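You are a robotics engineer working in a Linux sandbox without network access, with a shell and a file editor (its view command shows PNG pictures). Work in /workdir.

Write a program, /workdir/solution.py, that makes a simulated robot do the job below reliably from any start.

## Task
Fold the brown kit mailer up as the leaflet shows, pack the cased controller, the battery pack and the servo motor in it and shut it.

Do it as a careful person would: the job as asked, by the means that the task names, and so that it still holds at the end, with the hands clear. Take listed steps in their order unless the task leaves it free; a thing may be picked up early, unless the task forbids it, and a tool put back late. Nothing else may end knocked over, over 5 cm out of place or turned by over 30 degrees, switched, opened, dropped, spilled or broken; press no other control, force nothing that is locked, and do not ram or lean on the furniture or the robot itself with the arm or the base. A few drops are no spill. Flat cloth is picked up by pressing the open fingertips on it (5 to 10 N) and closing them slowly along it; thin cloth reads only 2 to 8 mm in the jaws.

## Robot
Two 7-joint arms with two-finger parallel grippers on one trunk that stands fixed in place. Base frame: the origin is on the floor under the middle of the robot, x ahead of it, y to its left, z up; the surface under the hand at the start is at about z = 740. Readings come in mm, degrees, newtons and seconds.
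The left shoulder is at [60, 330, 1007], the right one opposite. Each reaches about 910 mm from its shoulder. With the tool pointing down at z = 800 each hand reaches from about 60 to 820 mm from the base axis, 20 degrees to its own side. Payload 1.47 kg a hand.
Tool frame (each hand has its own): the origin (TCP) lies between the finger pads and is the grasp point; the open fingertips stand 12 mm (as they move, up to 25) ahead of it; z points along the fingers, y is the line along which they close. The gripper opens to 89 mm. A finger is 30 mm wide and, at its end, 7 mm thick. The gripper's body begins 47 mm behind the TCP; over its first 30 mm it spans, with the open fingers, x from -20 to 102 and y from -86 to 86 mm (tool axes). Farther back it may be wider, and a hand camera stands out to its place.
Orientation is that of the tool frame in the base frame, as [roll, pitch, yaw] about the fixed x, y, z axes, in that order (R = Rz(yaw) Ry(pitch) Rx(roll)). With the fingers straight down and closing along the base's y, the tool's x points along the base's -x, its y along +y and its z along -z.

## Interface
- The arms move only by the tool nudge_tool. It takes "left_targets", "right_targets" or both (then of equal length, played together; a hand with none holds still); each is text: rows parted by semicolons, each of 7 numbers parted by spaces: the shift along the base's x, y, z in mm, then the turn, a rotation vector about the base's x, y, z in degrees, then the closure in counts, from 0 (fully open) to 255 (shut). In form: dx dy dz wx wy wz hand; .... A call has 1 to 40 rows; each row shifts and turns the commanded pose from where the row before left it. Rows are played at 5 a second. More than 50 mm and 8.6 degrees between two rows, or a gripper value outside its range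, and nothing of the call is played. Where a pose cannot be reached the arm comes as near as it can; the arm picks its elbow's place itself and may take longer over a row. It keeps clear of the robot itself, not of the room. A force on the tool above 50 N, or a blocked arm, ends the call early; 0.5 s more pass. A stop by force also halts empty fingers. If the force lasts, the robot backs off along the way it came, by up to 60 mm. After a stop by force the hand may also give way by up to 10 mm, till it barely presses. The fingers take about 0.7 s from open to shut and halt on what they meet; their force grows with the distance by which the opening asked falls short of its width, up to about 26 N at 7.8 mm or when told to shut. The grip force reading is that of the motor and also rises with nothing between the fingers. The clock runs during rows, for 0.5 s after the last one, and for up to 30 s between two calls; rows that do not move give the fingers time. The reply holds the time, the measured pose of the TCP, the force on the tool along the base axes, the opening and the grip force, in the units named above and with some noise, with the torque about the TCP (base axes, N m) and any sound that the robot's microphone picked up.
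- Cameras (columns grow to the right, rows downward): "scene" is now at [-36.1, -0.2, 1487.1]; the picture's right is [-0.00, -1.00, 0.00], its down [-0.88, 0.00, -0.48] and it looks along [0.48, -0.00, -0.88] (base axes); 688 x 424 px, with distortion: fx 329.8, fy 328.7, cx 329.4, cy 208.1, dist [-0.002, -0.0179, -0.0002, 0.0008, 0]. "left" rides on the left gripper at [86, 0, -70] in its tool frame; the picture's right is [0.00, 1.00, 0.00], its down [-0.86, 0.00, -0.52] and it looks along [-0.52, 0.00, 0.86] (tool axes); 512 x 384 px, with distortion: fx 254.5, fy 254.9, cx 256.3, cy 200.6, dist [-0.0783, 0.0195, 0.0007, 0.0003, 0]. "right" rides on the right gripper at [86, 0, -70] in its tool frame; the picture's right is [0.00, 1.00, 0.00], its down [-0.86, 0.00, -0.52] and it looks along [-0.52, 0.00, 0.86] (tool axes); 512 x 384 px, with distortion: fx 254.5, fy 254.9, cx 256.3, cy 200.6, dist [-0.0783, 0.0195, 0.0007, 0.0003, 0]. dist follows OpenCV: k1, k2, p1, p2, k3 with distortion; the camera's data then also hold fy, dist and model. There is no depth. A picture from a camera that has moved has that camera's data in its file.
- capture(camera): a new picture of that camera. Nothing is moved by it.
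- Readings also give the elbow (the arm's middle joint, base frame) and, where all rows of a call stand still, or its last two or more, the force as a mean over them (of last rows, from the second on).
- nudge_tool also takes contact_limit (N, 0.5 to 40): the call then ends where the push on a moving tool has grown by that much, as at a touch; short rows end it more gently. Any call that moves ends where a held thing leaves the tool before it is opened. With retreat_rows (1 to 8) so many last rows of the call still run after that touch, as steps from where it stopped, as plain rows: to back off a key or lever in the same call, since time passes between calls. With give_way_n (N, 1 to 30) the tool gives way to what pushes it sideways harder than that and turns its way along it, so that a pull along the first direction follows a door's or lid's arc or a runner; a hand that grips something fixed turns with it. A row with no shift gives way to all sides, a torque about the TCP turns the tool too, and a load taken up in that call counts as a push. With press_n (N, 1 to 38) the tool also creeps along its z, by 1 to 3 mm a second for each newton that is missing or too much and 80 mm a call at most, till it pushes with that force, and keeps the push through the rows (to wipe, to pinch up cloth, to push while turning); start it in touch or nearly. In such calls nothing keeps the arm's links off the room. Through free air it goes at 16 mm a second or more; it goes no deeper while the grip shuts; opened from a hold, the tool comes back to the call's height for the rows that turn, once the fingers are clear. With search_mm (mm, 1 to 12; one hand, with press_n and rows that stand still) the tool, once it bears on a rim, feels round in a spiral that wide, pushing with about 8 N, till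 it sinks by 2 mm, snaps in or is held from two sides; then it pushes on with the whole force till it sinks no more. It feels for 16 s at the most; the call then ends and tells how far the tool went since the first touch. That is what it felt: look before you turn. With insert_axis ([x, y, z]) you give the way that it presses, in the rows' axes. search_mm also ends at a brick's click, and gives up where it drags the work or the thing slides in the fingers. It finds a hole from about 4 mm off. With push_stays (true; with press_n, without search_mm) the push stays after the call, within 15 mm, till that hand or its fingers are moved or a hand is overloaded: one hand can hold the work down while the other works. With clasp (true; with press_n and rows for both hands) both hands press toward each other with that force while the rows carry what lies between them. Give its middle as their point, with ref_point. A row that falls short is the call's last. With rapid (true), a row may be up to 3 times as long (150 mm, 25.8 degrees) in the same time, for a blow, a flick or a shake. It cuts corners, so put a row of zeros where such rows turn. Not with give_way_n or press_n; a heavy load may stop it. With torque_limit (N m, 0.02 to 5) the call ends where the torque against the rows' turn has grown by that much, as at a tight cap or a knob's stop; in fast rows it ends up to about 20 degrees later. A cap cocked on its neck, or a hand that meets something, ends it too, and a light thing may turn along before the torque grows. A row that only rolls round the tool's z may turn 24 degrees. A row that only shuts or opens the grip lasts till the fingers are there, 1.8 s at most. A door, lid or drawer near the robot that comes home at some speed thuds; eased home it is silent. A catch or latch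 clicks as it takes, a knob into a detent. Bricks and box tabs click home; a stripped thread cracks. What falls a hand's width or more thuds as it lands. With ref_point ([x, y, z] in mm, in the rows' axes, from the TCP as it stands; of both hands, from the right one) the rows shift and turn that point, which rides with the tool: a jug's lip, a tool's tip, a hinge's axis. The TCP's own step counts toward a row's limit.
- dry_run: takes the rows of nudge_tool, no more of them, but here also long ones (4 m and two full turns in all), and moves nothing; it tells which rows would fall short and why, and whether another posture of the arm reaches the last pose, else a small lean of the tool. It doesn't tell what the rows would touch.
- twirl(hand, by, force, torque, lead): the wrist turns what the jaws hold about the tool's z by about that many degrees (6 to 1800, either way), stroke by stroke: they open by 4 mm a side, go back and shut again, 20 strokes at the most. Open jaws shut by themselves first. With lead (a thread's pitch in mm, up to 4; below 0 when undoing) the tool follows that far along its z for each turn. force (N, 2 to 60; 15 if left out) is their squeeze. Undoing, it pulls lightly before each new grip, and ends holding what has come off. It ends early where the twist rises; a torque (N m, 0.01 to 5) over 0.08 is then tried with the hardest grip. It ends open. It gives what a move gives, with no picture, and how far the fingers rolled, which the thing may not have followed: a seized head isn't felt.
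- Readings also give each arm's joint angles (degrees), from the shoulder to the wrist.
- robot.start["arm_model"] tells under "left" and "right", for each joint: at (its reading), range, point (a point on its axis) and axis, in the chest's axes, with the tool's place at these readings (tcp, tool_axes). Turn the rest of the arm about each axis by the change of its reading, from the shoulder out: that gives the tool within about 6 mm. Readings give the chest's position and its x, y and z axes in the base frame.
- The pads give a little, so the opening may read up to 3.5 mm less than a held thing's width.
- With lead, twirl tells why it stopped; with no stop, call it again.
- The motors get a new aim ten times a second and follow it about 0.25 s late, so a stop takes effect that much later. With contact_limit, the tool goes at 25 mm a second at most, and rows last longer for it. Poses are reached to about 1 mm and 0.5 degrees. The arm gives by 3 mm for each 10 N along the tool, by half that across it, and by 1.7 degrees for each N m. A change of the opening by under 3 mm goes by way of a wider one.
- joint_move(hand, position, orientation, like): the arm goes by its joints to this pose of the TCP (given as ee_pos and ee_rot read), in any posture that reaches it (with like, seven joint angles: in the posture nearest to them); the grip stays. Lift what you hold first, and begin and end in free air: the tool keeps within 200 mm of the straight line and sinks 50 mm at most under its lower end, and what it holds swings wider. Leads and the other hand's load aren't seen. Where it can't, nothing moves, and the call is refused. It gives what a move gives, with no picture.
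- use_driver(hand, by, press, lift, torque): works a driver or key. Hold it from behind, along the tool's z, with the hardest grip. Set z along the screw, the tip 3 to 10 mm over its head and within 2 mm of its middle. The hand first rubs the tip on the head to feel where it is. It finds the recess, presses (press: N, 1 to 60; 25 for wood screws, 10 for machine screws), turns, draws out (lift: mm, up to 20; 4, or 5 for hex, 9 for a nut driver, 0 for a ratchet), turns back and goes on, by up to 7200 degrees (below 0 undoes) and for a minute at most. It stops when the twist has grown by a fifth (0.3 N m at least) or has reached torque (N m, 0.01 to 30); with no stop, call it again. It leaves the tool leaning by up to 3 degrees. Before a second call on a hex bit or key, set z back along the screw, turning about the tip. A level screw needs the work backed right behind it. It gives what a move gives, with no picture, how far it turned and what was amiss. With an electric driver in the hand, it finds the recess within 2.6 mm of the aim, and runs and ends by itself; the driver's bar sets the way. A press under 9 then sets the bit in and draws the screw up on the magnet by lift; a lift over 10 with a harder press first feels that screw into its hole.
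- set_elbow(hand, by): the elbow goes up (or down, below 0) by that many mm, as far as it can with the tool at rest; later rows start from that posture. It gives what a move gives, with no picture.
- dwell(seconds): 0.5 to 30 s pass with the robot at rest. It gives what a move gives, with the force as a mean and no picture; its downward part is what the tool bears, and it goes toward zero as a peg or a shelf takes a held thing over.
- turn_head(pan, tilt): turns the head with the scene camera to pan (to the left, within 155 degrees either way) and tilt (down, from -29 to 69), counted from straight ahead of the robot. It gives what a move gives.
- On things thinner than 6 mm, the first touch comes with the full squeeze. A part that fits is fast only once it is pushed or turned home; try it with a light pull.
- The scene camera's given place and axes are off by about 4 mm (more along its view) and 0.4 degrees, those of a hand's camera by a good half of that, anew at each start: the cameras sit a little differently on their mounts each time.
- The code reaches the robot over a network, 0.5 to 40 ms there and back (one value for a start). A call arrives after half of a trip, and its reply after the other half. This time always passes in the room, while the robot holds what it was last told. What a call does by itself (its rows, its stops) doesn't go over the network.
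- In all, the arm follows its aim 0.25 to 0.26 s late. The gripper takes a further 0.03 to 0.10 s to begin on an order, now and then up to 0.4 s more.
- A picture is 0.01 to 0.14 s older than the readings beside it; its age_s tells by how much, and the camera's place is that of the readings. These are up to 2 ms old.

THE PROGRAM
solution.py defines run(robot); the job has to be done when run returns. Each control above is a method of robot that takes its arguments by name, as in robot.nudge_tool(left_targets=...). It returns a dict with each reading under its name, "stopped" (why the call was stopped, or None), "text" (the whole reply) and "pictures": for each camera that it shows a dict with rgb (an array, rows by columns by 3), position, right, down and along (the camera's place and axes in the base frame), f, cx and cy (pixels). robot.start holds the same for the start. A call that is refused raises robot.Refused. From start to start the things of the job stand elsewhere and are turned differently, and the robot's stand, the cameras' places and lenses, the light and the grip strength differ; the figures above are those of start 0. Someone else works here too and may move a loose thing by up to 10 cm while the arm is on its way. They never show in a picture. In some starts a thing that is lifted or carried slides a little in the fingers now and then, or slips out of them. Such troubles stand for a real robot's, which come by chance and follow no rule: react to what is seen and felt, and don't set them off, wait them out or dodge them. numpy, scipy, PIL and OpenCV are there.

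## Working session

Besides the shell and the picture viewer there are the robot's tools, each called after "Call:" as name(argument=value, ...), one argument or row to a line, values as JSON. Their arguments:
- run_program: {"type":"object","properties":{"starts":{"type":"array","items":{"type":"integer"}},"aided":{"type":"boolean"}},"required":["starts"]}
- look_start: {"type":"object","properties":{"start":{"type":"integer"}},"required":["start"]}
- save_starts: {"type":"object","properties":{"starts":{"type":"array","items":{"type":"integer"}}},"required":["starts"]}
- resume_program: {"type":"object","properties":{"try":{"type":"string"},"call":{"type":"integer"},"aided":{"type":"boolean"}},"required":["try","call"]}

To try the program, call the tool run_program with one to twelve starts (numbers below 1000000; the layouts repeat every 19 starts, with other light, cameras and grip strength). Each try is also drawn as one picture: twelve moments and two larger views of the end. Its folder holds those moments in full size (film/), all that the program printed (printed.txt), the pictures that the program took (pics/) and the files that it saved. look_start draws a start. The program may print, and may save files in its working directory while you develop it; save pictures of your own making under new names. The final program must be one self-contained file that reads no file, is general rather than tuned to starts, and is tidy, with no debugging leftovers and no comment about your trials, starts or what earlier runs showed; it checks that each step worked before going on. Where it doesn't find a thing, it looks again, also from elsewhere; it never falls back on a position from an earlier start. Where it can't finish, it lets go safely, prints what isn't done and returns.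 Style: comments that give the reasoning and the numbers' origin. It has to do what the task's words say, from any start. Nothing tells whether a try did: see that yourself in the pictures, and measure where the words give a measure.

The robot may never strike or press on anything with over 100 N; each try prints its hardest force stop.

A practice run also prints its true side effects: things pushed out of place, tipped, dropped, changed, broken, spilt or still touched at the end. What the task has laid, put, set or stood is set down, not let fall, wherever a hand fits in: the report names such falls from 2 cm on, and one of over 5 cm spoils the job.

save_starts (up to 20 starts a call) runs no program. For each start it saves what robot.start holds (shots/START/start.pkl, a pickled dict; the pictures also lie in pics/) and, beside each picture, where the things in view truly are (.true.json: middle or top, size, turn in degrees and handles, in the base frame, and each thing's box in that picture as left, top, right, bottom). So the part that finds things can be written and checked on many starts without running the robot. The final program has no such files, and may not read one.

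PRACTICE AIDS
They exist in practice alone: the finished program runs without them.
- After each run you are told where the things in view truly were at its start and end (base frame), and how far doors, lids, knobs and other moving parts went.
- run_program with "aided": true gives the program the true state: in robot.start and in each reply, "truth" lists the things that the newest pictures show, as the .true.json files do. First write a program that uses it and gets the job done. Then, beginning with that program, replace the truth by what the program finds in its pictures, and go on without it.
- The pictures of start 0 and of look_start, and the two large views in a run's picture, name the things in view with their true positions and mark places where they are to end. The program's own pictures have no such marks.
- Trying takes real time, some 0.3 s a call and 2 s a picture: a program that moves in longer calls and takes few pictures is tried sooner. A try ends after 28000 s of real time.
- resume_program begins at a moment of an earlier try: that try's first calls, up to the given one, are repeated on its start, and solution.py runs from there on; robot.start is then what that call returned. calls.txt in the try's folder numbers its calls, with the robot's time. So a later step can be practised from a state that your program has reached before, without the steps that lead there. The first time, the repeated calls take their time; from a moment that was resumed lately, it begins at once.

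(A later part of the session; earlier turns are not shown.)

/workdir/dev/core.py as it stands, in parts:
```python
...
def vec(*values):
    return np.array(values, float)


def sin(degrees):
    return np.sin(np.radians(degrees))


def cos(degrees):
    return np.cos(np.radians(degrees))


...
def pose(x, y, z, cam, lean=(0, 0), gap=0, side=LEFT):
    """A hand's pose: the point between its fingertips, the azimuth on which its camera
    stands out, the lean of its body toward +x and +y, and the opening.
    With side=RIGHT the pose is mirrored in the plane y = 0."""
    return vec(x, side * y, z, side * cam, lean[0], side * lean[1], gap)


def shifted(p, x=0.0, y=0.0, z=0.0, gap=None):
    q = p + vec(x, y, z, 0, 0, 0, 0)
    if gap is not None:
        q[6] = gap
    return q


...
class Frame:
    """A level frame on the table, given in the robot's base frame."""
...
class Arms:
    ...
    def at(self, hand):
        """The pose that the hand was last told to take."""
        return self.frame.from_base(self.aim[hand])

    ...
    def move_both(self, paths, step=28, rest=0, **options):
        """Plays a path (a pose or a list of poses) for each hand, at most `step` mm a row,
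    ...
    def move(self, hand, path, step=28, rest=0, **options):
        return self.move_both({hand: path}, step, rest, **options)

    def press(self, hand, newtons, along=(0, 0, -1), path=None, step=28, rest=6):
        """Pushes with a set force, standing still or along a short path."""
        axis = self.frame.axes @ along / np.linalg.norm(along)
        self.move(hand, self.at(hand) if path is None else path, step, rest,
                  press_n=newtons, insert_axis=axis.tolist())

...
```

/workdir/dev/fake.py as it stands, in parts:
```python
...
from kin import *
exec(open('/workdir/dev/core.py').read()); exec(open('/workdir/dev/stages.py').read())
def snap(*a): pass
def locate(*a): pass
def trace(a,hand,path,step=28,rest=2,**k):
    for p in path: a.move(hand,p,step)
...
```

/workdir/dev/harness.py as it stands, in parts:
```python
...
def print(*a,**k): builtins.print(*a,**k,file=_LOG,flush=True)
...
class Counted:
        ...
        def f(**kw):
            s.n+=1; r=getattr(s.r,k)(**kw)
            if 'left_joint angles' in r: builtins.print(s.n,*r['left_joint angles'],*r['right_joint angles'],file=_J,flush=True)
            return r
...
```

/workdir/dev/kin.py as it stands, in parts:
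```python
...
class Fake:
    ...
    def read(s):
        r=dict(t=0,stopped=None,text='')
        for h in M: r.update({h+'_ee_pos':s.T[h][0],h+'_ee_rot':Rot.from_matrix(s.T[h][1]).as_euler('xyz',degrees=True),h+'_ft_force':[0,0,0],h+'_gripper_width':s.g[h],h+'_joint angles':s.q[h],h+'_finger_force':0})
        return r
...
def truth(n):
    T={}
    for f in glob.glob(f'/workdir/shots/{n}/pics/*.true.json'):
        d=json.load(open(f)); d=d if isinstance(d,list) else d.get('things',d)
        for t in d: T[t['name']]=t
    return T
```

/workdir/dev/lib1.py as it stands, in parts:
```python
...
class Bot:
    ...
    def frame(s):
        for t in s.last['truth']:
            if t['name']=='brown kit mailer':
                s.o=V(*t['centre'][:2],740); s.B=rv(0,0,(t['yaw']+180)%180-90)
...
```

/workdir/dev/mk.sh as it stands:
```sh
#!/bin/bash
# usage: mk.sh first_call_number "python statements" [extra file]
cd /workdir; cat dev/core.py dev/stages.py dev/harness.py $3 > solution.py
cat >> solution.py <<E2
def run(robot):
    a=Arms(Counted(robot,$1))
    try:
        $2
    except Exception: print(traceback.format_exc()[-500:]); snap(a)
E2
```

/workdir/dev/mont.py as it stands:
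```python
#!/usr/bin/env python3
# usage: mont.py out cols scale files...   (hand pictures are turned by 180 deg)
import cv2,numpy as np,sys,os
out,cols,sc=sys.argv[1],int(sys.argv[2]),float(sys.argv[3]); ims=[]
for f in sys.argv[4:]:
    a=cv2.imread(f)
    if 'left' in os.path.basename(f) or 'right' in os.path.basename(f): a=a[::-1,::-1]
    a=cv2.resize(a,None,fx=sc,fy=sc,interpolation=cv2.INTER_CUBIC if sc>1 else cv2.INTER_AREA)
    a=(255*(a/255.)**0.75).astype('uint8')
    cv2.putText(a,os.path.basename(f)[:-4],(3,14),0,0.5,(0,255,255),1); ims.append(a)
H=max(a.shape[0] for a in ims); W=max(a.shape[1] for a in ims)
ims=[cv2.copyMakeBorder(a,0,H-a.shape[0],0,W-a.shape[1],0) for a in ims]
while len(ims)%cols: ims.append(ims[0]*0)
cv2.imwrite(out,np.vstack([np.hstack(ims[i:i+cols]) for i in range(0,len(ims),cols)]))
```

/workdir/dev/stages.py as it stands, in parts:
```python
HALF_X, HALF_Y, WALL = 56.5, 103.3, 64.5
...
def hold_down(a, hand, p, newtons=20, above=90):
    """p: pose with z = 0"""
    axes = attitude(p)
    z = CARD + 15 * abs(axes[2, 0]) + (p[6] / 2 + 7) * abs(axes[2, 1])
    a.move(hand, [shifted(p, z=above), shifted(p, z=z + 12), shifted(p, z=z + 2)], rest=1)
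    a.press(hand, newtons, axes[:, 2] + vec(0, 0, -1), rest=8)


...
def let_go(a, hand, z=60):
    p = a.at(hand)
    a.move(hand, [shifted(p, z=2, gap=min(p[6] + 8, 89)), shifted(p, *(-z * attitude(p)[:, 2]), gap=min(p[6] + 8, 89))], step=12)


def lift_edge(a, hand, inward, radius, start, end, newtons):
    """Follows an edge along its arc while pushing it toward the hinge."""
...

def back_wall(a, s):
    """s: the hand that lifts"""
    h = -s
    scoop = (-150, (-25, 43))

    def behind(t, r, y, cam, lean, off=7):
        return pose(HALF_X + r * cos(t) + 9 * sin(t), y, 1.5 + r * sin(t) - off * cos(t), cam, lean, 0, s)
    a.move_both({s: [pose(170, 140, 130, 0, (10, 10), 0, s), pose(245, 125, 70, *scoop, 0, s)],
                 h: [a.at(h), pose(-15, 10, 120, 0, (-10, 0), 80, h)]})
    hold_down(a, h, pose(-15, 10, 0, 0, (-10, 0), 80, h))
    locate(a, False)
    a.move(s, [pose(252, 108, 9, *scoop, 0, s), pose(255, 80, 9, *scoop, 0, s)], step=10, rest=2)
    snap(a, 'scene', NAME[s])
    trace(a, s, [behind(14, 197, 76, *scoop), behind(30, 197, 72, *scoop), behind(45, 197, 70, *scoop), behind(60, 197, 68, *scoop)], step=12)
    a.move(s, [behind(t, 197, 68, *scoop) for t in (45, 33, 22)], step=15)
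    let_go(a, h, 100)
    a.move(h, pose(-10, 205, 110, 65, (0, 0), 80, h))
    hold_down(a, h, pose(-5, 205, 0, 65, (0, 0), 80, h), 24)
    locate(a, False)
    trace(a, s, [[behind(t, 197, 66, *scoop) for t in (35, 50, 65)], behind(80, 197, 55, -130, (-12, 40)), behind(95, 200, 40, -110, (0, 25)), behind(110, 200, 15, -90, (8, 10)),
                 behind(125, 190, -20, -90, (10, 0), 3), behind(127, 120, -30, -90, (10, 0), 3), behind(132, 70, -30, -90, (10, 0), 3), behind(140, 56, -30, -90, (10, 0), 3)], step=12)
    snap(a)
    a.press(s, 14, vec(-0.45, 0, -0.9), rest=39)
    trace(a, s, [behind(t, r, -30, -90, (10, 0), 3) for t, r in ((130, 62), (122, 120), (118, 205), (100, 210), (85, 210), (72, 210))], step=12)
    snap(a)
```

View /workdir/pics/tops.png

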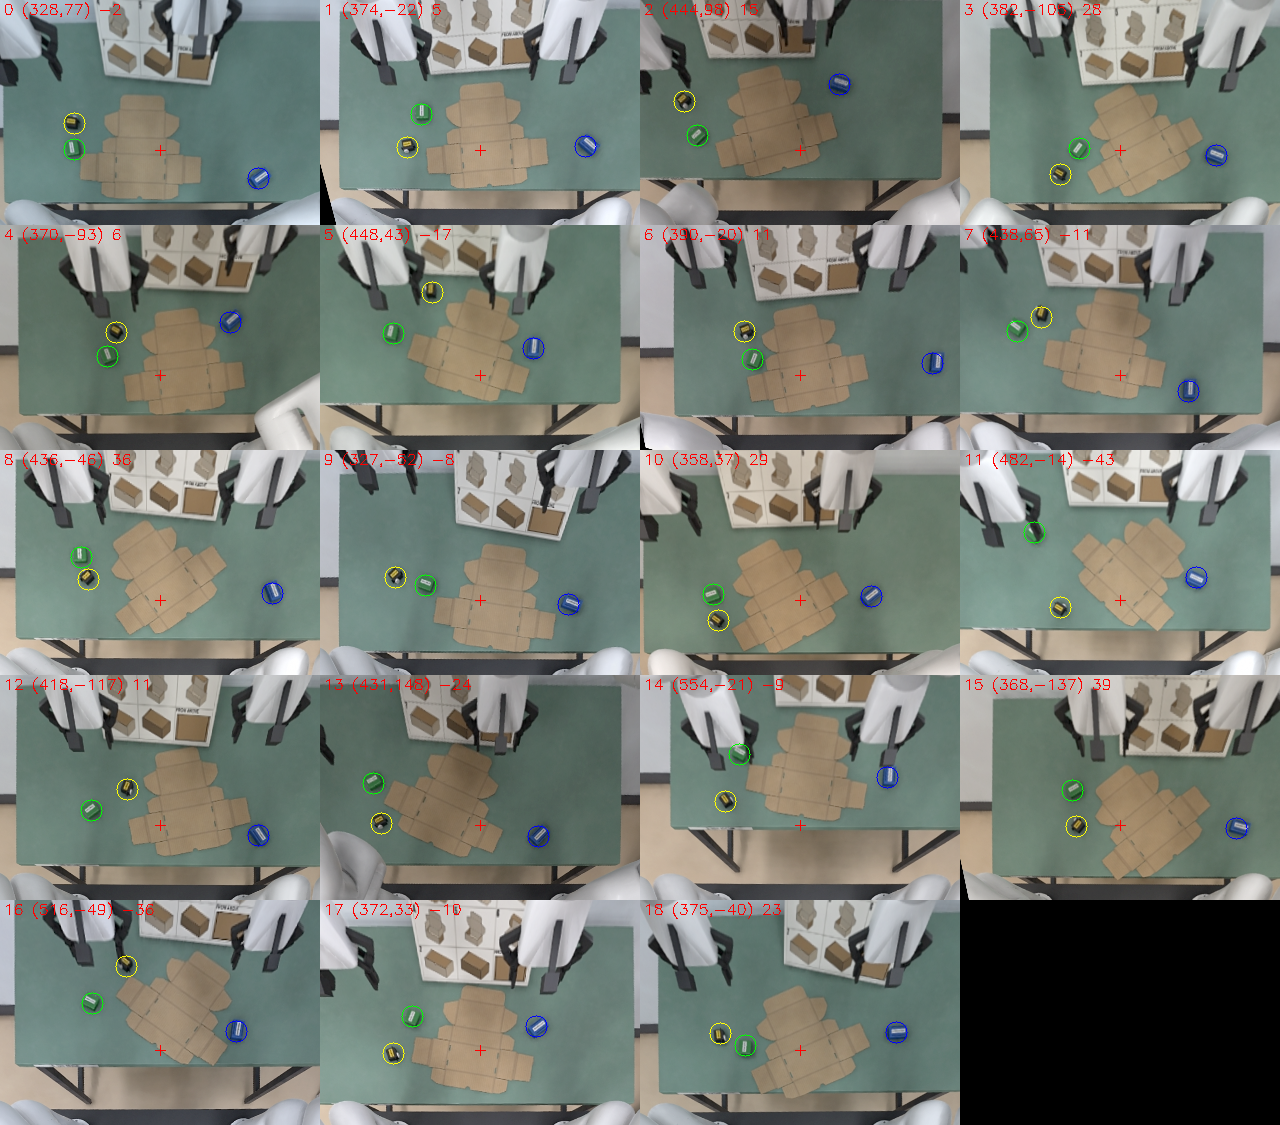

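```bash
cd /workdir
python3 - <<'E'
s=open('/workdir/dev/stages.py').read()
s=s[:s.index('def back_wall')]
s+='''def pinch_front(a, hand, y, lean=0):
    p = pose(-HALF_X - 2, y, 22 + 15 * sin(lean), 90, (0, lean), 30, hand)
    a.move(hand, [shifted(p, z=90), p])
    a.move(hand, shifted(p, gap=0), rest=5)


def unpinch(a, hand):
    p = a.at(hand)
    a.move(hand, [shifted(p, gap=24)] * 4 + [shifted(p, z=80, gap=24)])


def set_square(a, hand, x, y):
    pinch_front(a, hand, 30)
    p = a.at(hand)
    a.frame = Frame(x, y, a.frame.origin[2], 0)
    a.move(hand, p, step=10)
    a.press(hand, 3)


def back_wall(a, s):
    """s: the hand that lifts"""
    h = -s

    def behind(t, r, off=0, lean=10):
        return pose(HALF_X + r * cos(t) + 8.5, 0, 1.5 + r * sin(t) - off, 90, (lean, 0), 0, s)
    a.move(s, [pose(200, 100, 130, 90, side=s), pose(303, 0, 70, 90, (10, 0), 0, s), pose(301, 0, 8, 90, (10, 0), 0, s)], rest=1)
    snap(a)
    a.press(s, 4, (-1, 0, 0), rest=10)
    lift_edge(a, s, vec(-1, 0, 0), 232, 6, 35, 4)
    trace(a, s, [behind(t, 232, 18) for t in (45, 60, 75, 60, 45, 30)], step=14)
    unpinch(a, h)
    a.move(h, pose(0, 205, 110, 90, (0, 0), 80, h))
    hold_down(a, h, pose(0, 205, 0, 90, (0, 0), 80, h), 20)
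    trace(a, s, [[behind(t, 232, 18) for t in (45, 60, 75)], behind(90, 232, 18), behind(105, 212), behind(120, 190), behind(130, 140), behind(136, 100), behind(140, 80), behind(142, 80)], step=14)
    a.move(s, a.at(s), rest=39)
    trace(a, s, [behind(t, r) for t, r in ((130, 100), (122, 150), (115, 215), (100, 215), (85, 215), (72, 215))], step=14)
    snap(a)
'''
open('/workdir/dev/stages.py','w').write(s)
E
python3 dev/fake.py "[0,7,11,14,15]" "front_wall(a,s); a.move(s,pose(150,230,200,90,side=s)); set_square(a,-s,{0:285,7:325,11:360,14:465,15:295}[n],0); back_wall(a,s)"
dev/mk.sh 25 "locate(a); a.move(RIGHT,pose(150,230,200,90,side=RIGHT)); set_square(a,LEFT,325,65); back_wall(a,RIGHT)"; cat runs/028_start7/calls.txt | tail -8 | cut -c1-150
```

```text
0 [285.   0.] 0 clear 57 palm-plug front_wall:65 | J7 138 back_wall:106 | J4 71..175 J6 17..86 J5 35 J2 50 
7 [325.   0.] 0 clear 57 palm-plug front_wall:65 | J7 147 set_square:86 | J4 44..165 J6 14..92 J5 15 J2 60 
11 [360.   0.] 0 clear 57 palm-plug front_wall:65 | J7 141 back_wall:101 | J4 26..159 J6 16..90 J5 18 J2 73 | IK 0.033 back_wall:96
14 [465.   0.] 0 clear 16 plug-wr5 back_wall:104 | J7 131 back_wall:104 | J4 -3..138 J6 23..164 J5 15 J2 118 | IK 1.202 back_wall:104
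15 [295.   0.] 0 clear 57 plug-palm front_wall:65 | J7 157  | J4 67..181 J6 14..75 J5 27 J2 53 | IK 0.047 front_wall:57
23 75.6 s nudge_tool
24 79.1 s nudge_tool
25 79.1 s capture
26 85.4 s nudge_tool
27 87.3 s nudge_tool
28 89.6 s nudge_tool
29 92.3 s nudge_tool
30 92.3 s capture
```

Call:
resume_program(
  try="028_start7",
  call=24,
  aided=true,
)

```text
start 7: the program ran to its end; ended at 99 s after 8 calls; force stops 0; side effects: kit box front is still touched; picture: runs/029_start7/film.png
truly, at the start (base frame, mm): brown kit mailer middle [438.0, 65.0, 741.0], turned -101.0 degrees; cased controller middle [336.0, -272.0, 749.0], turned -2.0 degrees; brown kit mailer inside top [442.0, 65.0, 743.0], turned -101.0 degrees; battery pack middle [576.0, 412.0, 748.0], turned -126.0 degrees; servo motor middle [629.0, 313.0, 750.0], turned -18.0 degrees; brown kit mailer right wall top middle [406.0, -103.0, 741.0], turned to 0.0 degrees (shut 90.0, open 0.0); brown kit mailer right inner wall middle [400.0, -138.0, 741.0], turned to 0.0 degrees (shut 90.0, open 0.0); brown kit mailer right outer wall middle [413.0, -68.0, 741.0], turned to -0.0 degrees (shut 90.0, open 0.0); brown kit mailer right back ear middle [501.0, -74.0, 741.0], turned to 0.0 degrees (shut 90.0, open 0.0); brown kit mailer right front ear middle [329.0, -41.0, 741.0], turned to -0.0 degrees (shut 90.0, open 0.0); brown kit mailer right lid wing middle [590.0, -82.0, 741.0], turned to 0.0 degrees (shut 90.0, open 0.0); brown kit mailer left inner wall middle [477.0, 269.0, 741.0], turned to 0.0 degrees (shut 90.0, open 0.0); brown kit mailer left wall top middle [471.0, 234.0, 741.0], turned to 0.0 degrees (shut 90.0, open 0.0); brown kit mailer back wall middle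 [526.0, 49.0, 741.0], turned to -0.0 degrees (shut 90.0, open 0.0); brown kit mailer left outer wall middle [464.0, 199.0, 741.0], turned to -0.0 degrees (shut 90.0, open 0.0); brown kit mailer left front ear middle [376.0, 205.0, 741.0], turned to -0.0 degrees (shut 90.0, open 0.0)
truly, at the end (base frame, mm): brown kit mailer middle [323.0, 64.0, 744.0], turned -90.0 degrees; cased controller middle [336.0, -272.0, 749.0], turned -2.0 degrees; battery pack middle [576.0, 412.0, 748.0], turned -126.0 degrees; servo motor middle [629.0, 313.0, 750.0], turned -18.0 degrees; brown kit mailer front wall middle [266.0, 64.0, 779.0], turned to 87.5 degrees (shut 90.0, open 0.0); brown kit mailer tuck flap middle [582.0, 65.0, 758.0], turned to -0.0 degrees (shut 90.0, open 0.0); brown kit mailer left front ear middle [263.0, 189.0, 778.0], turned to -7.1 degrees (shut 90.0, open 0.0); brown kit mailer left outer wall middle [322.0, 200.0, 744.0], turned to 0.7 degrees (shut 90.0, open 0.0); brown kit mailer back wall middle [412.0, 64.0, 744.0], turned to 7.5 degrees (shut 90.0, open 0.0); brown kit mailer lid middle [499.0, 65.0, 752.0], turned to -0.1 degrees (shut 90.0, open 0.0); brown kit mailer left wall top middle [322.0, 236.0, 745.0], turned to -0.0 degrees (shut 90.0, open 0.0); brown kit mailer right front ear middle [263.0, -61.0, 778.0], turned to -7.1 degrees (shut 90.0, open 0.0); brown kit mailer left back ear middle [410.0, 189.0, 744.0], turned to 0.1 degrees (shut 90.0, open 0.0); brown kit mailer right outer wall middle [323.0, -72.0, 744.0], turned to 0.6 degrees (shut 90.0, open 0.0); brown kit mailer left inner wall middle [322.0, 271.0, 745.0], turned to -0.0 degrees (shut 90.0, open 0.0); brown kit mailer right lid wing middle [499.0, -51.0, 752.0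], turned to 0.2 degrees (shut 90.0, open 0.0)
truly, parts that move: brown kit mailer right wall top turns from 90 (shut) to 0 (open) degrees: 0 at the start, 0 to 0 on the way, -0 at the end; brown kit mailer right inner wall turns from 90 (shut) to 0 (open) degrees: 0 at the start, 0 to 0 on the way, 0 at the end; brown kit mailer right outer wall turns from 90 (shut) to 0 (open) degrees: -0 at the start, -0 to 0.7 on the way, 0.6 at the end; brown kit mailer right back ear turns from 90 (shut) to 0 (open) degrees: 0 at the start, 0 to 0.1 on the way, 0.1 at the end; brown kit mailer right front ear turns from 90 (shut) to 0 (open) degrees: -0 at the start, -21.7 to -0 on the way, -7.1 at the end; brown kit mailer right lid wing turns from 90 (shut) to 0 (open) degrees: 0 at the start, 0 to 0.2 on the way, 0.2 at the end; brown kit mailer left inner wall turns from 90 (shut) to 0 (open) degrees: 0 at the start, 0 to 0 on the way, -0 at the end; brown kit mailer left wall top turns from 90 (shut) to 0 (open) degrees: 0 at the start, 0 to 0 on the way, -0 at the end
```

```bash
cd /workdir; cat > dev/l.sh <<'E'
#!/bin/bash
cd /workdir; d=$(ls -d runs/* | tail -1); echo $d; cut -c1-210 $d/log.txt | tail -n ${1:-200}
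E
chmod +x dev/l.sh; dev/l.sh
```

```text
runs/029_start7
26 snap scene F=86 B=6 lid=0 tk=-0 lfe=-7 rfe=-7 lbe=0 rbe=0 lo=1 lw=0 rw=0 box(441 65 748 y-11 t6)
27 t82 run r(151 -229 200) F(-1.0 -0.3 0.6)  
28 t88 pinch_fron l(-59 32 22) F(0.3 -0.3 -0.4)  
29 t91 pinch_fron l(-60 33 22) F(0.2 -0.2 0.0) w2.7 F=83 box(438 67 748 y-11 t6) 
30 t94 set_square l(-59 32 21) F(0.4 0.2 -0.1) w2.7 box(322 64 748 y0 t6) 
31 t96 set_square l(-59 32 14) F(0.0 0.0 0.2) w2.7 F=88 box(322 64 744 y0 t3) 
32 t99 back_wall r(296 -9 74) F(-0.2 -0.4 0.4) B=8 box(323 64 744 y0 t3)  right hand out of reach, approached as far as the arm can: row 13 (row 13: the arm is stretched; short by 13.0 mm and 1.0 degrees)
^^^^^^^^^^^^^^^^^^^^^^^^^^^^^^^^^^^^^^^^^^^^^^^^^^^^^^^^^^^^^^^^^^^^^^^^
  File "solution.py", line 155, in move
    return self.move_both({hand: path}, step, rest, **options)
           ~~~~~~~~~~~~~~^^^^^^^^^^^^^^^^^^^^^^^^^^^^^^^^^^^^^
  File "solution.py", line 295, in _move_both
    try: return _mb(s,paths,*a,**k)
                ~~~^^^^^^^^^^^^^^^^
  File "solution.py", line 149, in move_both
    raise Trouble(stopped or "a pose is out of reach")
<run_path>.Trouble: a pose is out of reach

33 snap scene F=88 B=8 lid=-0 tk=-0 lfe=-7 rfe=-7 lbe=0 lo=1 lt=-0 li=-0 ro=1 box(323 64 744 y0 t3)
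```

```bash
cd /workdir; ls runs/002_start0/pics runs/003_start1/pics | grep png | tr '\n' ' '; cat shots/1/pics/000_left.json; python3 -c "
import json
d=json.load(open('shots/1/pics/000_scene.true.json'))
for t in d['things']: print(t['name'],t.get('centre'),t.get('pivot'),t.get('yaw'))
"
python3 - <<'E'
import sys; sys.path.insert(0,'/workdir/dev')
from kin import *
# pivots in box frame, averaged over layouts
acc={}
for n in range(19):
    T=truth(n); m=T['brown kit mailer']; 
    l,r=T.get('brown kit mailer left inner wall'),T.get('brown kit mailer right inner wall')
    if not(l and r): continue
    d=np.array(l['centre'])-r['centre']; yaw=np.arctan2(d[1],d[0])-np.pi/2
    R=Rot.from_rotvec([0,0,yaw]).as_matrix()
    for k,t in T.items():
        if 'pivot' in t: acc.setdefault(k[17:],[]).append(np.r_[(np.array(t['pivot'])-m['centre'])@R,(np.array(t['centre'])-m['centre'])@R])
        elif not k.startswith('brown'): acc.setdefault(k,[]).append(np.zeros(6))
for k,v in acc.items(): print(k,len(v),np.mean(v,0)[[0,1,3,4]])
E
```

```text
000_left.png 000_right.png 000_scene.png 002_right.png 004_right.png 006_right.png 009_right.png 011_right.png 015_left.png 017_left.png 019_left.png 021_left.png 024_left.png 026_left.png 028_left.png 031_left.png 033_left.png 035_left.png 000_left.png 000_right.png 000_scene.png 004_scene.png 005_left.png 006_right.png 008_scene.png 009_right.png 036_scene.png 037_right.png 038_left.png {"position": [339.2, 183.2, 1099.4], "right": [0.0001, 1.0, -0.0009], "down": [0.8562, 0.0004, 0.5166], "along": [0.5166, -0.0008, -0.8562], "f": 254.5, "cx": 256.3, "cy": 200.6, "fy": 254.9, "dist": [-0.0783, 0.0195, 0.0007, 0.0003, 0], "model": "radial", "age_s": 0.034}brown kit mailer [374.0, -22.0, 741.0] None -85.0
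cased controller [415.0, -422.0, 749.0] None -131.0
brown kit mailer inside None None -85.0
battery pack [544.0, 235.0, 748.0] None -180.0
servo motor [409.0, 290.0, 750.0] None 101.0
brown kit mailer right wall top [388.0, -193.0, 741.0] [388.0, -190.0, 741.0] None
brown kit mailer right outer wall [385.0, -158.0, 741.0] [382.0, -125.0, 741.0] None
brown kit mailer right back ear [471.0, -139.0, 741.0] [471.0, -114.0, 741.0] None
brown kit mailer right inner wall [391.0, -228.0, 741.0] [388.0, -197.0, 741.0] None
brown kit mailer left inner wall [356.0, 184.0, 741.0] [359.0, 152.0, 741.0] None
brown kit mailer left wall top [359.0, 149.0, 741.0] [359.0, 146.0, 741.0] None
brown kit mailer left back ear [450.0, 110.0, 741.0] [455.0, 85.0, 741.0] None
brown kit mailer left outer wall [362.0, 113.0, 741.0] [365.0, 81.0, 741.0] None
brown kit mailer right front ear [297.0, -154.0, 741.0] [292.0, -129.0, 741.0] None
brown kit mailer left lid wing [540.0, 108.0, 741.0] [540.0, 84.0, 741.0] None
brown kit mailer right lid wing [559.0, -123.0, 741.0] [555.0, -99.0, 741.0] None
cased controller 13 [0. 0. 0. 0.]
battery pack 13 [0. 0. 0. 0.]
servo motor 13 [0. 0. 0. 0.]
right back ear 12 [  89.7  -99.9   87.5 -125.2]
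right lid wing 8 [ 174.5  -92.3  176.2 -116.4]
right outer wall 13 [  -0.2 -103.3   -0.  -136. ]
right wall top 13 [  -0.2 -168.4   -0.2 -171.8]
right inner wall 13 [  -0.1 -175.2   -0.  -207. ]
left inner wall 13 [ -0.  175.1  -0.  207. ]
left wall top 13 [ -0.1 168.3  -0.  171.9]
lid 5 [121.4  -0.  176.4  -0.1]
back wall 9 [56.3  0.  89.  -0.1]
left outer wall 13 [  0.  103.3  -0.  135.9]
left back ear 9 [ 89.8  99.7  87.6 125. ]
right front ear 9 [ -89.9  -99.8  -87.8 -124.8]
left lid wing 4 [174.8  91.7 176.5 115.7]
left front ear 5 [-89.7  99.9 -87.4 125.4]
tuck flap 1 [230.5  -0.2 259.6  -0.5]
front wall 3 [-56.6   0.1 -88.7  -0.1]
```

```bash
cd /workdir; cat > dev/rect.py <<'E'
import sys; sys.path.insert(0,'/workdir/dev')
from kin import *; import cv2
def load(f):
    p=json.load(open(f[:-4]+'.json')); p['rgb']=cv2.imread(f)[...,::-1]; return p
def proj(p,P):
    P=P-p['position']; z=P@p['along']; x=P@p['right']/z; y=P@p['down']/z; r=x*x+y*y; k=p['dist']
    g=1+k[0]*r+k[1]*r*r
    u=(x*g+2*k[2]*x*y+k[3]*(r+2*x*x))*p['f']+p['cx']; v=(y*g+k[2]*(r+2*y*y)+2*k[3]*x*y)*p['fy']+p['cy']
    return np.where(z>0,u,-9),v
def rect(p,x,y,yaw,X,Y,s=2,z=742.5):
    xs=np.arange(X[1],X[0],-1/s); ys=np.arange(Y[1],Y[0],-1/s)
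    P=np.stack([*np.meshgrid(xs,ys,indexing='ij'),np.zeros((len(xs),len(ys)))],-1)@Rot.from_rotvec([0,0,yaw],degrees=True).as_matrix().T+[x,y,z]
    u,v=proj(p,P); return cv2.remap(np.ascontiguousarray(p['rgb'][...,::-1]),u.astype('f4'),v.astype('f4'),cv2.INTER_CUBIC)
E
python3 - <<'E'
import sys; sys.path.insert(0,'/workdir/dev')
from rect import *
p=load('/workdir/runs/003_start1/pics/004_scene.png')
im=rect(p,374,-22,4.7,(-140,310),(-260,260))
im=(255*(im/255.)**.7).astype('u1')
for X in range(-100,301,50): cv2.line(im,(0,(310-X)*2),(1040,(310-X)*2),(255,255,255),1); cv2.putText(im,str(X),(0,(310-X)*2-2),0,.4,(0,0,255))
for Y in range(-250,251,50): cv2.line(im,((260-Y)*2,0),((260-Y)*2,900),(255,255,255),1); cv2.putText(im,str(Y),((260-Y)*2,10),0,.4,(0,0,255))
cv2.imwrite('/workdir/pics/r.png',im)
E
dev/mont.py pics/m.png 4 0.6 runs/002_start0/pics/0{02,04,06,09,11}_right.png runs/002_start0/pics/0{15,17,19,21,24,26,28}_left.png
```

```text
(no output)
```

View /workdir/pics/r.png

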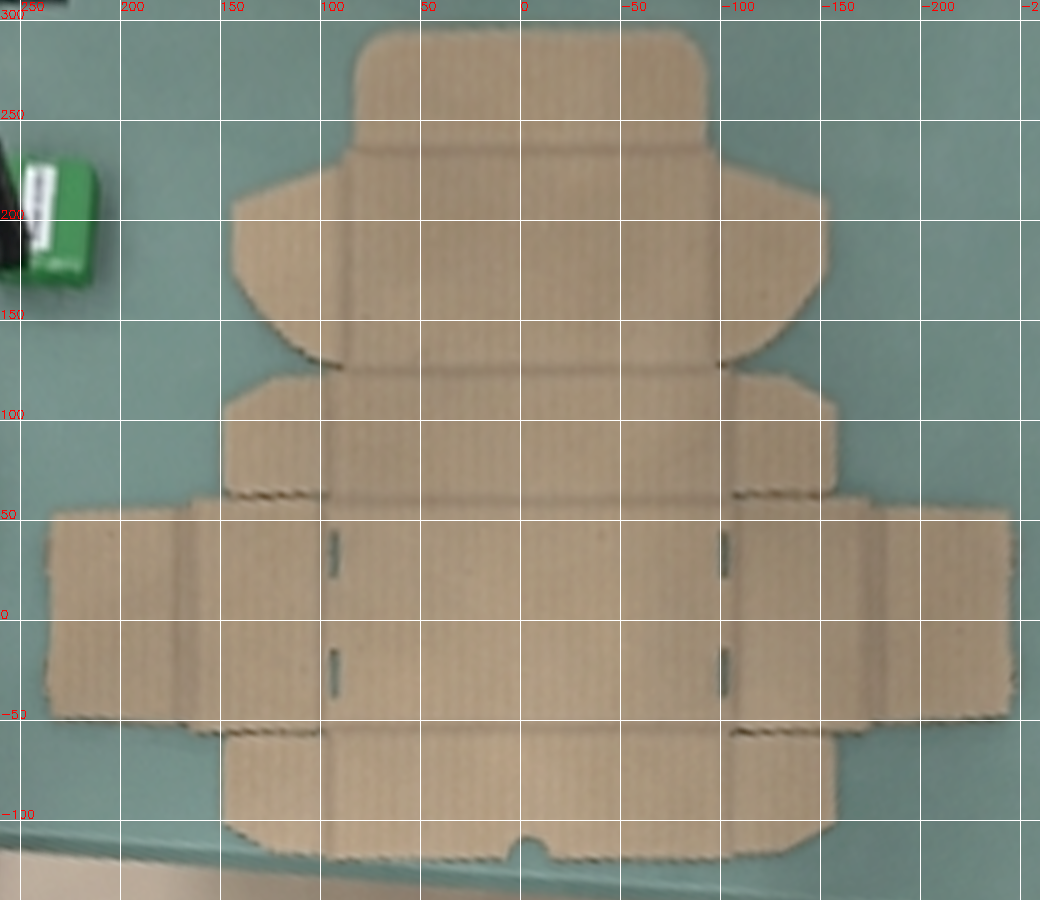

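```bash
cd /workdir
python3 - <<'E'
s=open('/workdir/dev/stages.py').read()
s=s[:s.index('def pinch_front')]
s+='''def pinch_front(a, hand, y, lean=0, z=24):
    p = pose(-HALF_X - 1, y, z + 15 * sin(lean), 90, (0, lean), 30, hand)
    a.move(hand, [shifted(p, z=80), p])
    a.move(hand, shifted(p, gap=0))


def unpinch(a, hand):
    p = a.at(hand)
    a.move(hand, [shifted(p, gap=24), shifted(p, z=80, gap=24)])


def set_square(a, hand, x, y):
    pinch_front(a, hand, -20, z=32)
    p = a.at(hand)
    a.frame = Frame(x, y, a.frame.origin[2], 0)
    a.move(hand, p, step=12)
    a.press(hand, 5, rest=14)


def back_wall(a, s):
    """s: the hand that lifts"""
    h = -s

    def behind(t, r, y=0, off=0, lean=0):
        return pose(HALF_X + r * cos(t) + 8.5, y, 1.5 + r * sin(t) - off, 90, (lean, 0), 0, s)
    a.move(s, [pose(243, 109, 100, 90, side=s), pose(243, 109, 6, 90, (5, 0), 0, s)], rest=1)
    snap(a)
    a.press(s, 5, (-1, 0, 0), rest=10)
    lift_edge(a, s, vec(-1, 0, 0), 170, 6, 35, 5)
    trace(a, s, [behind(t, 170, 109, 15, 5) for t in (45, 60, 75, 60, 45, 30)], step=14)
    unpinch(a, h)
    a.move_both({h: pose(0, 205, 110, 90, (0, 0), 80, h), s: [pose(225, 125, 120, 90, side=s)]})
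    hold_down(a, h, pose(0, 205, 0, 90, (0, 0), 80, h), 20)
    snap(a)
    trace(a, s, [[behind(t, 170, 109, 15, 5) for t in (30, 45, 60, 75)], behind(90, 170, 105, 15), behind(105, 150, 80), behind(120, 140, 20), behind(130, 120), behind(136, 100), behind(140, 80), behind(142, 80)], step=14)
    a.move(s, a.at(s), rest=39)
    trace(a, s, [behind(t, r) for t, r in ((130, 100), (122, 150), (115, 215), (100, 215), (85, 215), (72, 215))], step=14)
    snap(a)
'''
open('/workdir/dev/stages.py','w').write(s)
E
python3 dev/fake.py "[0,7,11,14,15]" "front_wall(a,s); a.move(s,pose(150,230,200,90,side=s)); set_square(a,-s,{0:285,7:325,11:360,14:455,15:295}[n],0); back_wall(a,s)"
dev/mk.sh 24 "locate(a); a.move(RIGHT,pose(150,230,200,90,side=RIGHT)); set_square(a,LEFT,345,20); back_wall(a,RIGHT)"
```

```text
0 [285.   0.] 0 clear 57 palm-plug front_wall:65 | J7 147 back_wall:105 | J4 77..175 J6 17..86 J5 30 J2 44 
7 [325.   0.] 0 clear 57 palm-plug front_wall:65 | J7 155 set_square:86 | J4 44..165 J6 14..92 J5 14 J2 60 
11 [360.   0.] 0 clear 57 palm-plug front_wall:65 | J7 146 set_square:86 | J4 85..159 J6 16..78 J5 18 J2 41 
14 [455.   0.] 0 clear 40 palm-plug front_wall:65 | J7 134 back_wall:101 | J4 30..140 J6 23..110 J5 15 J2 71 | IK 0.164 front_wall:68
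15 [295.   0.] 0 clear 57 plug-palm front_wall:65 | J7 165 set_square:86 | J4 93..181 J6 14..75 J5 28 J2 41 | IK 0.047 front_wall:57
```

Call:
resume_program(
  try="028_start7",
  call=24,
  aided=true,
)

```text
start 7: the program ran to its end; ended at 160 s after 38 calls; force stops 0; side effects: kit box left inner is still touched; picture: runs/030_start7/film.png
truly, at the start (base frame, mm): brown kit mailer middle [438.0, 65.0, 741.0], turned -101.0 degrees; cased controller middle [336.0, -272.0, 749.0], turned -2.0 degrees; brown kit mailer inside top [442.0, 65.0, 743.0], turned -101.0 degrees; battery pack middle [576.0, 412.0, 748.0], turned -126.0 degrees; servo motor middle [629.0, 313.0, 750.0], turned -18.0 degrees; brown kit mailer right wall top middle [406.0, -103.0, 741.0], turned to 0.0 degrees (shut 90.0, open 0.0); brown kit mailer right inner wall middle [400.0, -138.0, 741.0], turned to 0.0 degrees (shut 90.0, open 0.0); brown kit mailer right outer wall middle [413.0, -68.0, 741.0], turned to -0.0 degrees (shut 90.0, open 0.0); brown kit mailer right back ear middle [501.0, -74.0, 741.0], turned to 0.0 degrees (shut 90.0, open 0.0); brown kit mailer right front ear middle [329.0, -41.0, 741.0], turned to -0.0 degrees (shut 90.0, open 0.0); brown kit mailer right lid wing middle [590.0, -82.0, 741.0], turned to 0.0 degrees (shut 90.0, open 0.0); brown kit mailer left inner wall middle [477.0, 269.0, 741.0], turned to 0.0 degrees (shut 90.0, open 0.0); brown kit mailer left wall top middle [471.0, 234.0, 741.0], turned to 0.0 degrees (shut 90.0, open 0.0); brown kit mailer back wall middle [526.0, 49.0, 741.0], turned to -0.0 degrees (shut 90.0, open 0.0); brown kit mailer left outer wall middle [464.0, 199.0, 741.0], turned to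 -0.0 degrees (shut 90.0, open 0.0); brown kit mailer left front ear middle [376.0, 205.0, 741.0], turned to -0.0 degrees (shut 90.0, open 0.0)
truly, at the end (base frame, mm): brown kit mailer middle [337.0, 21.0, 742.0], turned -90.0 degrees; cased controller middle [336.0, -272.0, 749.0], turned -2.0 degrees; brown kit mailer inside top [341.0, 21.0, 743.0], turned -90.0 degrees; battery pack middle [576.0, 412.0, 748.0], turned -126.0 degrees; servo motor middle [629.0, 313.0, 750.0], turned -18.0 degrees; brown kit mailer left inner wall middle [339.0, 228.0, 741.0], turned to 0.3 degrees (shut 90.0, open 0.0); brown kit mailer left wall top middle [339.0, 193.0, 741.0], turned to -0.2 degrees (shut 90.0, open 0.0); brown kit mailer left outer wall middle [338.0, 157.0, 742.0], turned to -0.1 degrees (shut 90.0, open 0.0); brown kit mailer left front ear middle [274.0, 147.0, 772.0], turned to -7.1 degrees (shut 90.0, open 0.0); brown kit mailer left back ear middle [424.0, 146.0, 751.0], turned to 0.1 degrees (shut 90.0, open 0.0); brown kit mailer left lid wing middle [509.0, 136.0, 777.0], turned to 0.2 degrees (shut 90.0, open 0.0); brown kit mailer lid middle [508.0, 20.0, 777.0], turned to -0.0 degrees (shut 90.0, open 0.0); brown kit mailer tuck flap middle [588.0, 19.0, 803.0], turned to 1.1 degrees (shut 90.0, open 0.0); brown kit mailer front wall middle [276.0, 22.0, 773.0], turned to 81.9 degrees (shut 90.0, open 0.0); brown kit mailer back wall middle [425.0, 21.0, 751.0], turned to 17.3 degrees (shut 90.0, open 0.0); brown kit mailer right lid wing middle [507.0, -96.0, 778.0], turned to 1.2 degrees (shut 90.0, open 0.0)
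truly, parts that move: brown kit mailer right wall top turns from 90 (shut) to 0 (open) degrees: 0 at the start, 0 to 0 on the way, -0 at the end; brown kit mailer right inner wall turns from 90 (shut) to 0 (open) degrees: 0 at the start, 0 to 0 on the way, -0 at the end; brown kit mailer right outer wall turns from 90 (shut) to 0 (open) degrees: -0 at the start, -0 to 2.5 on the way, 0.2 at the end; brown kit mailer right back ear turns from 90 (shut) to 0 (open) degrees: 0 at the start, -0.3 to 0.1 on the way, -0.1 at the end; brown kit mailer right front ear turns from 90 (shut) to 0 (open) degrees: -0 at the start, -7.1 to -0 on the way, -7.1 at the end; brown kit mailer right lid wing turns from 90 (shut) to 0 (open) degrees: 0 at the start, 0 to 4.4 on the way, 1.2 at the end; brown kit mailer left inner wall turns from 90 (shut) to 0 (open) degrees: 0 at the start, -0.1 to 0.3 on the way, 0.3 at the end; brown kit mailer left wall top turns from 90 (shut) to 0 (open) degrees: 0 at the start, -0.2 to 0 on the way, -0.2 at the end
```

```bash
cd /workdir; dev/l.sh
```

```text
runs/030_start7
25 snap scene F=86 B=6 lid=0 tk=-0 lfe=-7 rfe=-7 lbe=0 rbe=0 lo=1 lw=0 rw=0 box(441 65 748 y-11 t6)
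26 t82 run r(151 -229 199) F(-1.0 -0.3 0.5)  
27 t89 pinch_fron l(-59 -19 31) F(0.1 -0.2 -0.6)  
28 t90 pinch_fron l(-59 -18 31) F(-0.1 -0.0 -0.5) w2.9 F=84 box(438 67 748 y-11 t6) 
29 t92 set_square l(-58 -18 32) F(-0.8 0.3 -0.9) w2.9 F=83 B=7 box(343 21 748 y0 t7) 
30 t96 set_square l(-57 -19 18) F(-0.4 0.4 3.1) w2.9 F=90 box(345 20 741 y0 t0) 
31 t98 back_wall r(246 -108 5) F(0.0 -0.4 -0.1) B=8 box(345 20 742 y0 t0) 
32 snap scene F=90 B=8 lid=-0 tk=-0 lfe=-7 rfe=-7 rbe=0 lo=0 ro=1 rt=-0 rw=0 box(345 20 742 y0 t0)
33 t101 back_wall r(230 -109 7) F(1.6 -0.1 0.2) B=9 box(343 20 742 y0 t0) 
34 t105 lift_edge r(220 -109 41) F(3.7 -0.4 0.6) B=19 lid=2 rw=2 box(342 20 742 y0 t0) 
35 t109 lift_edge r(195 -108 86) F(3.4 -0.7 1.3) F=91 B=34 lid=7 
36 t110 trace r(184 -110 107) F(2.5 -0.5 1.3) F=95 B=35 box(342 20 746 y-1 t5) 
37 t112 trace r(149 -109 133) F(2.5 -1.0 1.5) F=103 B=40 lid=8 ro=2 box(341 20 754 y0 t13) 
38 t114 trace r(108 -109 150) F(2.5 -2.2 2.1) F=106 B=50 lid=10 tk=-2 rw=4 box(340 20 757 y0 t16) 
39 t115 trace r(149 -108 134) F(1.1 -0.6 0.1) B=37 lid=6 tk=1 rw=1 box(341 21 758 y0 t17) 
40 t117 trace r(185 -109 105) F(1.1 -0.2 0.0) F=102 B=29 lid=3 box(343 20 753 y0 t12) 
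41 t119 trace r(211 -110 70) F(0.7 -0.1 -0.4) F=91 B=27 lid=2 ro=1 box(344 21 743 y0 t1) 
42 t120 unpinch l(-58 -18 97) F(0.1 -0.5 -0.1) F=82 B=18 lid=0 box(340 22 759 y-1 t18) 
43 t122 back_wall l(2 208 109) F(-0.6 0.3 -0.3) r(222 -125 118) F(-0.1 0.3 -0.1)  
44 t124 hold_down l(-0 207 6) F(-0.2 -0.1 0.7) box(337 22 743 y-1 t2) 
45 t126 hold_down l(1 207 3) F(-4.0 3.4 17.6) w83.0 box(337 22 742 y-1 t0) 
46 snap scene F=82 lid=-0 tk=1 lfe=-7 lbe=0 rbe=-0 lo=-0 lt=-0 li=0 lw=0 rw=1 box(337 22 742 y-1 t0)
47 t131 trace r(107 -110 149) F(0.3 0.1 0.1)  
48 t132 trace r(63 -104 154) F(-0.2 0.1 0.1)  
49 t134 trace r(24 -80 146) F(-0.2 0.3 -0.2) box(337 21 742 y-1 t0) 
50 t136 trace r(-6 -22 121) F(-0.0 0.5 -0.1)  
51 t138 trace r(-15 -2 91) F(0.3 0.2 0.2)  
52 t139 trace r(-10 -1 69) F(0.1 -0.1 0.2)  
53 t140 trace r(2 -1 51) F(0.5 0.1 -0.2)  
54 t141 trace r(-1 -0 49) F(0.1 -0.1 0.1)  
55 t150 back_wall r(-1 -0 49) F(0.0 0.0 0.0)  
56 t151 trace r(-2 -1 76) F(0.1 -0.3 0.2) box(337 21 742 y0 t0) 
57 t153 trace r(-16 0 127) F(0.0 -0.2 0.1)  
58 t155 trace r(-27 1 195) F(-0.3 0.1 0.3)  
59 t157 trace r(27 -1 211) F(0.0 -0.1 0.1)  
60 t159 trace r(82 -2 215) F(0.2 -0.3 0.1)  
61 t160 trace r(129 -3 205) F(0.3 -0.1 -0.1)  
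62 snap scene F=82 B=17 lid=-0 tk=1 lfe=-7 lbe=0 lo=-0 lt=-0 li=0 lw=0 rw=1 box(337 21 742 y0 t0)
```

```bash
cd /workdir; python3 - <<'E'
s=open('/workdir/dev/stages.py').read()
s=s[:s.index('def back_wall')]
s+='''def back_wall(a, s):
    """s: the hand that lifts"""
    h = -s

    def behind(t, r, y=-20, off=0, lean=0):
        return pose(HALF_X + r * cos(t) + 8.5, y, 1.5 + r * sin(t) - off, 90, (lean, 0), 0, s)
    a.move(s, [pose(240, 109, 100, 90, side=s), pose(240, 109, 6, 90, (5, 0), 0, s)], rest=1)
    a.press(s, 5, (-1, 0, 0), rest=10)
    lift_edge(a, s, vec(-1, 0, 0), 170, 9, 38, 5)
    p = a.at(s)
    trace(a, s, [shifted(p, 170 * (cos(t) - cos(38)), 0, 170 * (sin(t) - sin(38)) - 0.25 * (t - 38)) for t in (50, 62, 74, 86, 98, 104)], step=14)
    a.move(s, [pose(170, 109, 135, 90, side=s), pose(265, 109, 120, 90, (-5, 0), side=s)], step=20)
    unpinch(a, h)
    a.move_both({h: pose(0, 205, 110, 90, (0, 0), 80, h), s: pose(265, 40, 120, 90, (-5, 0), side=s)})
    hold_down(a, h, pose(0, 207, 0, 90, (0, 3), 80, h), 20)
    locate(a)
    trace(a, s, [behind(50, 232, 40, 25), behind(60, 232, 40, 25), behind(75, 232, 30, 25), behind(90, 232, 20, 25), behind(105, 205, 0), behind(120, 190), behind(130, 140), behind(136, 100), behind(140, 70), behind(142, 60)], step=14)
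    a.move(s, a.at(s), rest=39)
    trace(a, s, [behind(t, r) for t, r in ((130, 100), (122, 150), (115, 215), (100, 215), (85, 215), (72, 215))], step=14)
    a.move(s, [shifted(a.at(s), z=50), pose(60, 220, 250, 90, side=s)])
    let_go(a, h, 100)
    snap(a)
'''
open('/workdir/dev/stages.py','w').write(s)
E
python3 dev/fake.py "[0,14]" "a.move(s,pose(150,230,200,90,side=s)); set_square(a,-s,{0:285,7:325,11:360,14:455,15:295}[n],0); back_wall(a,s)"
dev/mk.sh 30 "locate(a); a.aim[LEFT][6]=0; a.aim[RIGHT][6]=0; back_wall(a,RIGHT)"
```

```text
0 [285.   0.] 0 clear 47 wr6-wr5 back_wall:100 | J7 166 set_square:86 | J4 103..172 J6 20..77 J5 31 J2 30 
14 [455.   0.] 0 clear 47 wr6-wr5 back_wall:100 | J7 144 set_square:86 | J4 47..142 J6 25..85 J5 14 J2 60 
```

Call:
resume_program(
  try="030_start7",
  call=30,
  aided=true,
)

```text
start 7: the program ran to its end; ended at 170 s after 37 calls; force stops 0; side effects: none; picture: runs/031_start7/film.png
truly, at the start (base frame, mm): brown kit mailer middle [438.0, 65.0, 741.0], turned -101.0 degrees; cased controller middle [336.0, -272.0, 749.0], turned -2.0 degrees; brown kit mailer inside top [442.0, 65.0, 743.0], turned -101.0 degrees; battery pack middle [576.0, 412.0, 748.0], turned -126.0 degrees; servo motor middle [629.0, 313.0, 750.0], turned -18.0 degrees; brown kit mailer right wall top middle [406.0, -103.0, 741.0], turned to 0.0 degrees (shut 90.0, open 0.0); brown kit mailer right inner wall middle [400.0, -138.0, 741.0], turned to 0.0 degrees (shut 90.0, open 0.0); brown kit mailer right outer wall middle [413.0, -68.0, 741.0], turned to -0.0 degrees (shut 90.0, open 0.0); brown kit mailer right back ear middle [501.0, -74.0, 741.0], turned to 0.0 degrees (shut 90.0, open 0.0); brown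 kit mailer right front ear middle [329.0, -41.0, 741.0], turned to -0.0 degrees (shut 90.0, open 0.0); brown kit mailer right lid wing middle [590.0, -82.0, 741.0], turned to 0.0 degrees (shut 90.0, open 0.0); brown kit mailer left inner wall middle [477.0, 269.0, 741.0], turned to 0.0 degrees (shut 90.0, open 0.0); brown kit mailer left wall top middle [471.0, 234.0, 741.0], turned to 0.0 degrees (shut 90.0, open 0.0); brown kit mailer back wall middle [526.0, 49.0, 741.0], turned to -0.0 degrees (shut 90.0, open 0.0); brown kit mailer left outer wall middle [464.0, 199.0, 741.0], turned to -0.0 degrees (shut 90.0, open 0.0); brown kit mailer left front ear middle [376.0, 205.0, 741.0], turned to -0.0 degrees (shut 90.0, open 0.0)
truly, at the end (base frame, mm): brown kit mailer middle [343.0, 20.0, 741.0], turned -90.0 degrees; cased controller middle [336.0, -272.0, 749.0], turned -2.0 degrees; brown kit mailer inside top [347.0, 20.0, 743.0], turned -90.0 degrees; battery pack middle [576.0, 412.0, 748.0], turned -126.0 degrees; servo motor middle [629.0, 313.0, 750.0], turned -18.0 degrees; brown kit mailer left inner wall middle [344.0, 228.0, 742.0], turned to 0.3 degrees (shut 90.0, open 0.0); brown kit mailer left wall top middle [344.0, 192.0, 742.0], turned to -0.3 degrees (shut 90.0, open 0.0); brown kit mailer left lid wing middle [416.0, 136.0, 860.0], turned to 0.2 degrees (shut 90.0, open 0.0); brown kit mailer left outer wall middle [343.0, 156.0, 742.0], turned to 0.0 degrees (shut 90.0, open 0.0); brown kit mailer left front ear middle [281.0, 145.0, 772.0], turned to -7.1 degrees (shut 90.0, open 0.0); brown kit mailer left back ear middle [405.0, 145.0, 772.0], turned to -1.1 degrees (shut 90.0, open 0.0); brown kit mailer right lid wing middle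 [415.0, -96.0, 861.0], turned to 1.2 degrees (shut 90.0, open 0.0); brown kit mailer tuck flap middle [426.0, 20.0, 944.0], turned to 1.0 degrees (shut 90.0, open 0.0); brown kit mailer lid middle [416.0, 20.0, 860.0], turned to 1.4 degrees (shut 90.0, open 0.0); brown kit mailer front wall middle [284.0, 21.0, 774.0], turned to 85.4 degrees (shut 90.0, open 0.0); brown kit mailer back wall middle [404.0, 20.0, 774.0], turned to 81.6 degrees (shut 90.0, open 0.0)
truly, parts that move: brown kit mailer right wall top turns from 90 (shut) to 0 (open) degrees: 0 at the start, 0 to 0 on the way, -0 at the end; brown kit mailer right inner wall turns from 90 (shut) to 0 (open) degrees: 0 at the start, 0 to 0 on the way, -0 at the end; brown kit mailer right outer wall turns from 90 (shut) to 0 (open) degrees: -0 at the start, -0 to 1.1 on the way, 0.7 at the end; brown kit mailer right back ear turns from 90 (shut) to 0 (open) degrees: 0 at the start, 0 to 0.1 on the way, 0.1 at the end; brown kit mailer right front ear turns from 90 (shut) to 0 (open) degrees: -0 at the start, -7.1 to -0 on the way, -7.1 at the end; brown kit mailer right lid wing turns from 90 (shut) to 0 (open) degrees: 0 at the start, 0 to 14 on the way, 1.2 at the end; brown kit mailer left inner wall turns from 90 (shut) to 0 (open) degrees: 0 at the start, 0 to 0.3 on the way, 0.3 at the end; brown kit mailer left wall top turns from 90 (shut) to 0 (open) degrees: 0 at the start, -0.3 to 0 on the way, -0.3 at the end
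```

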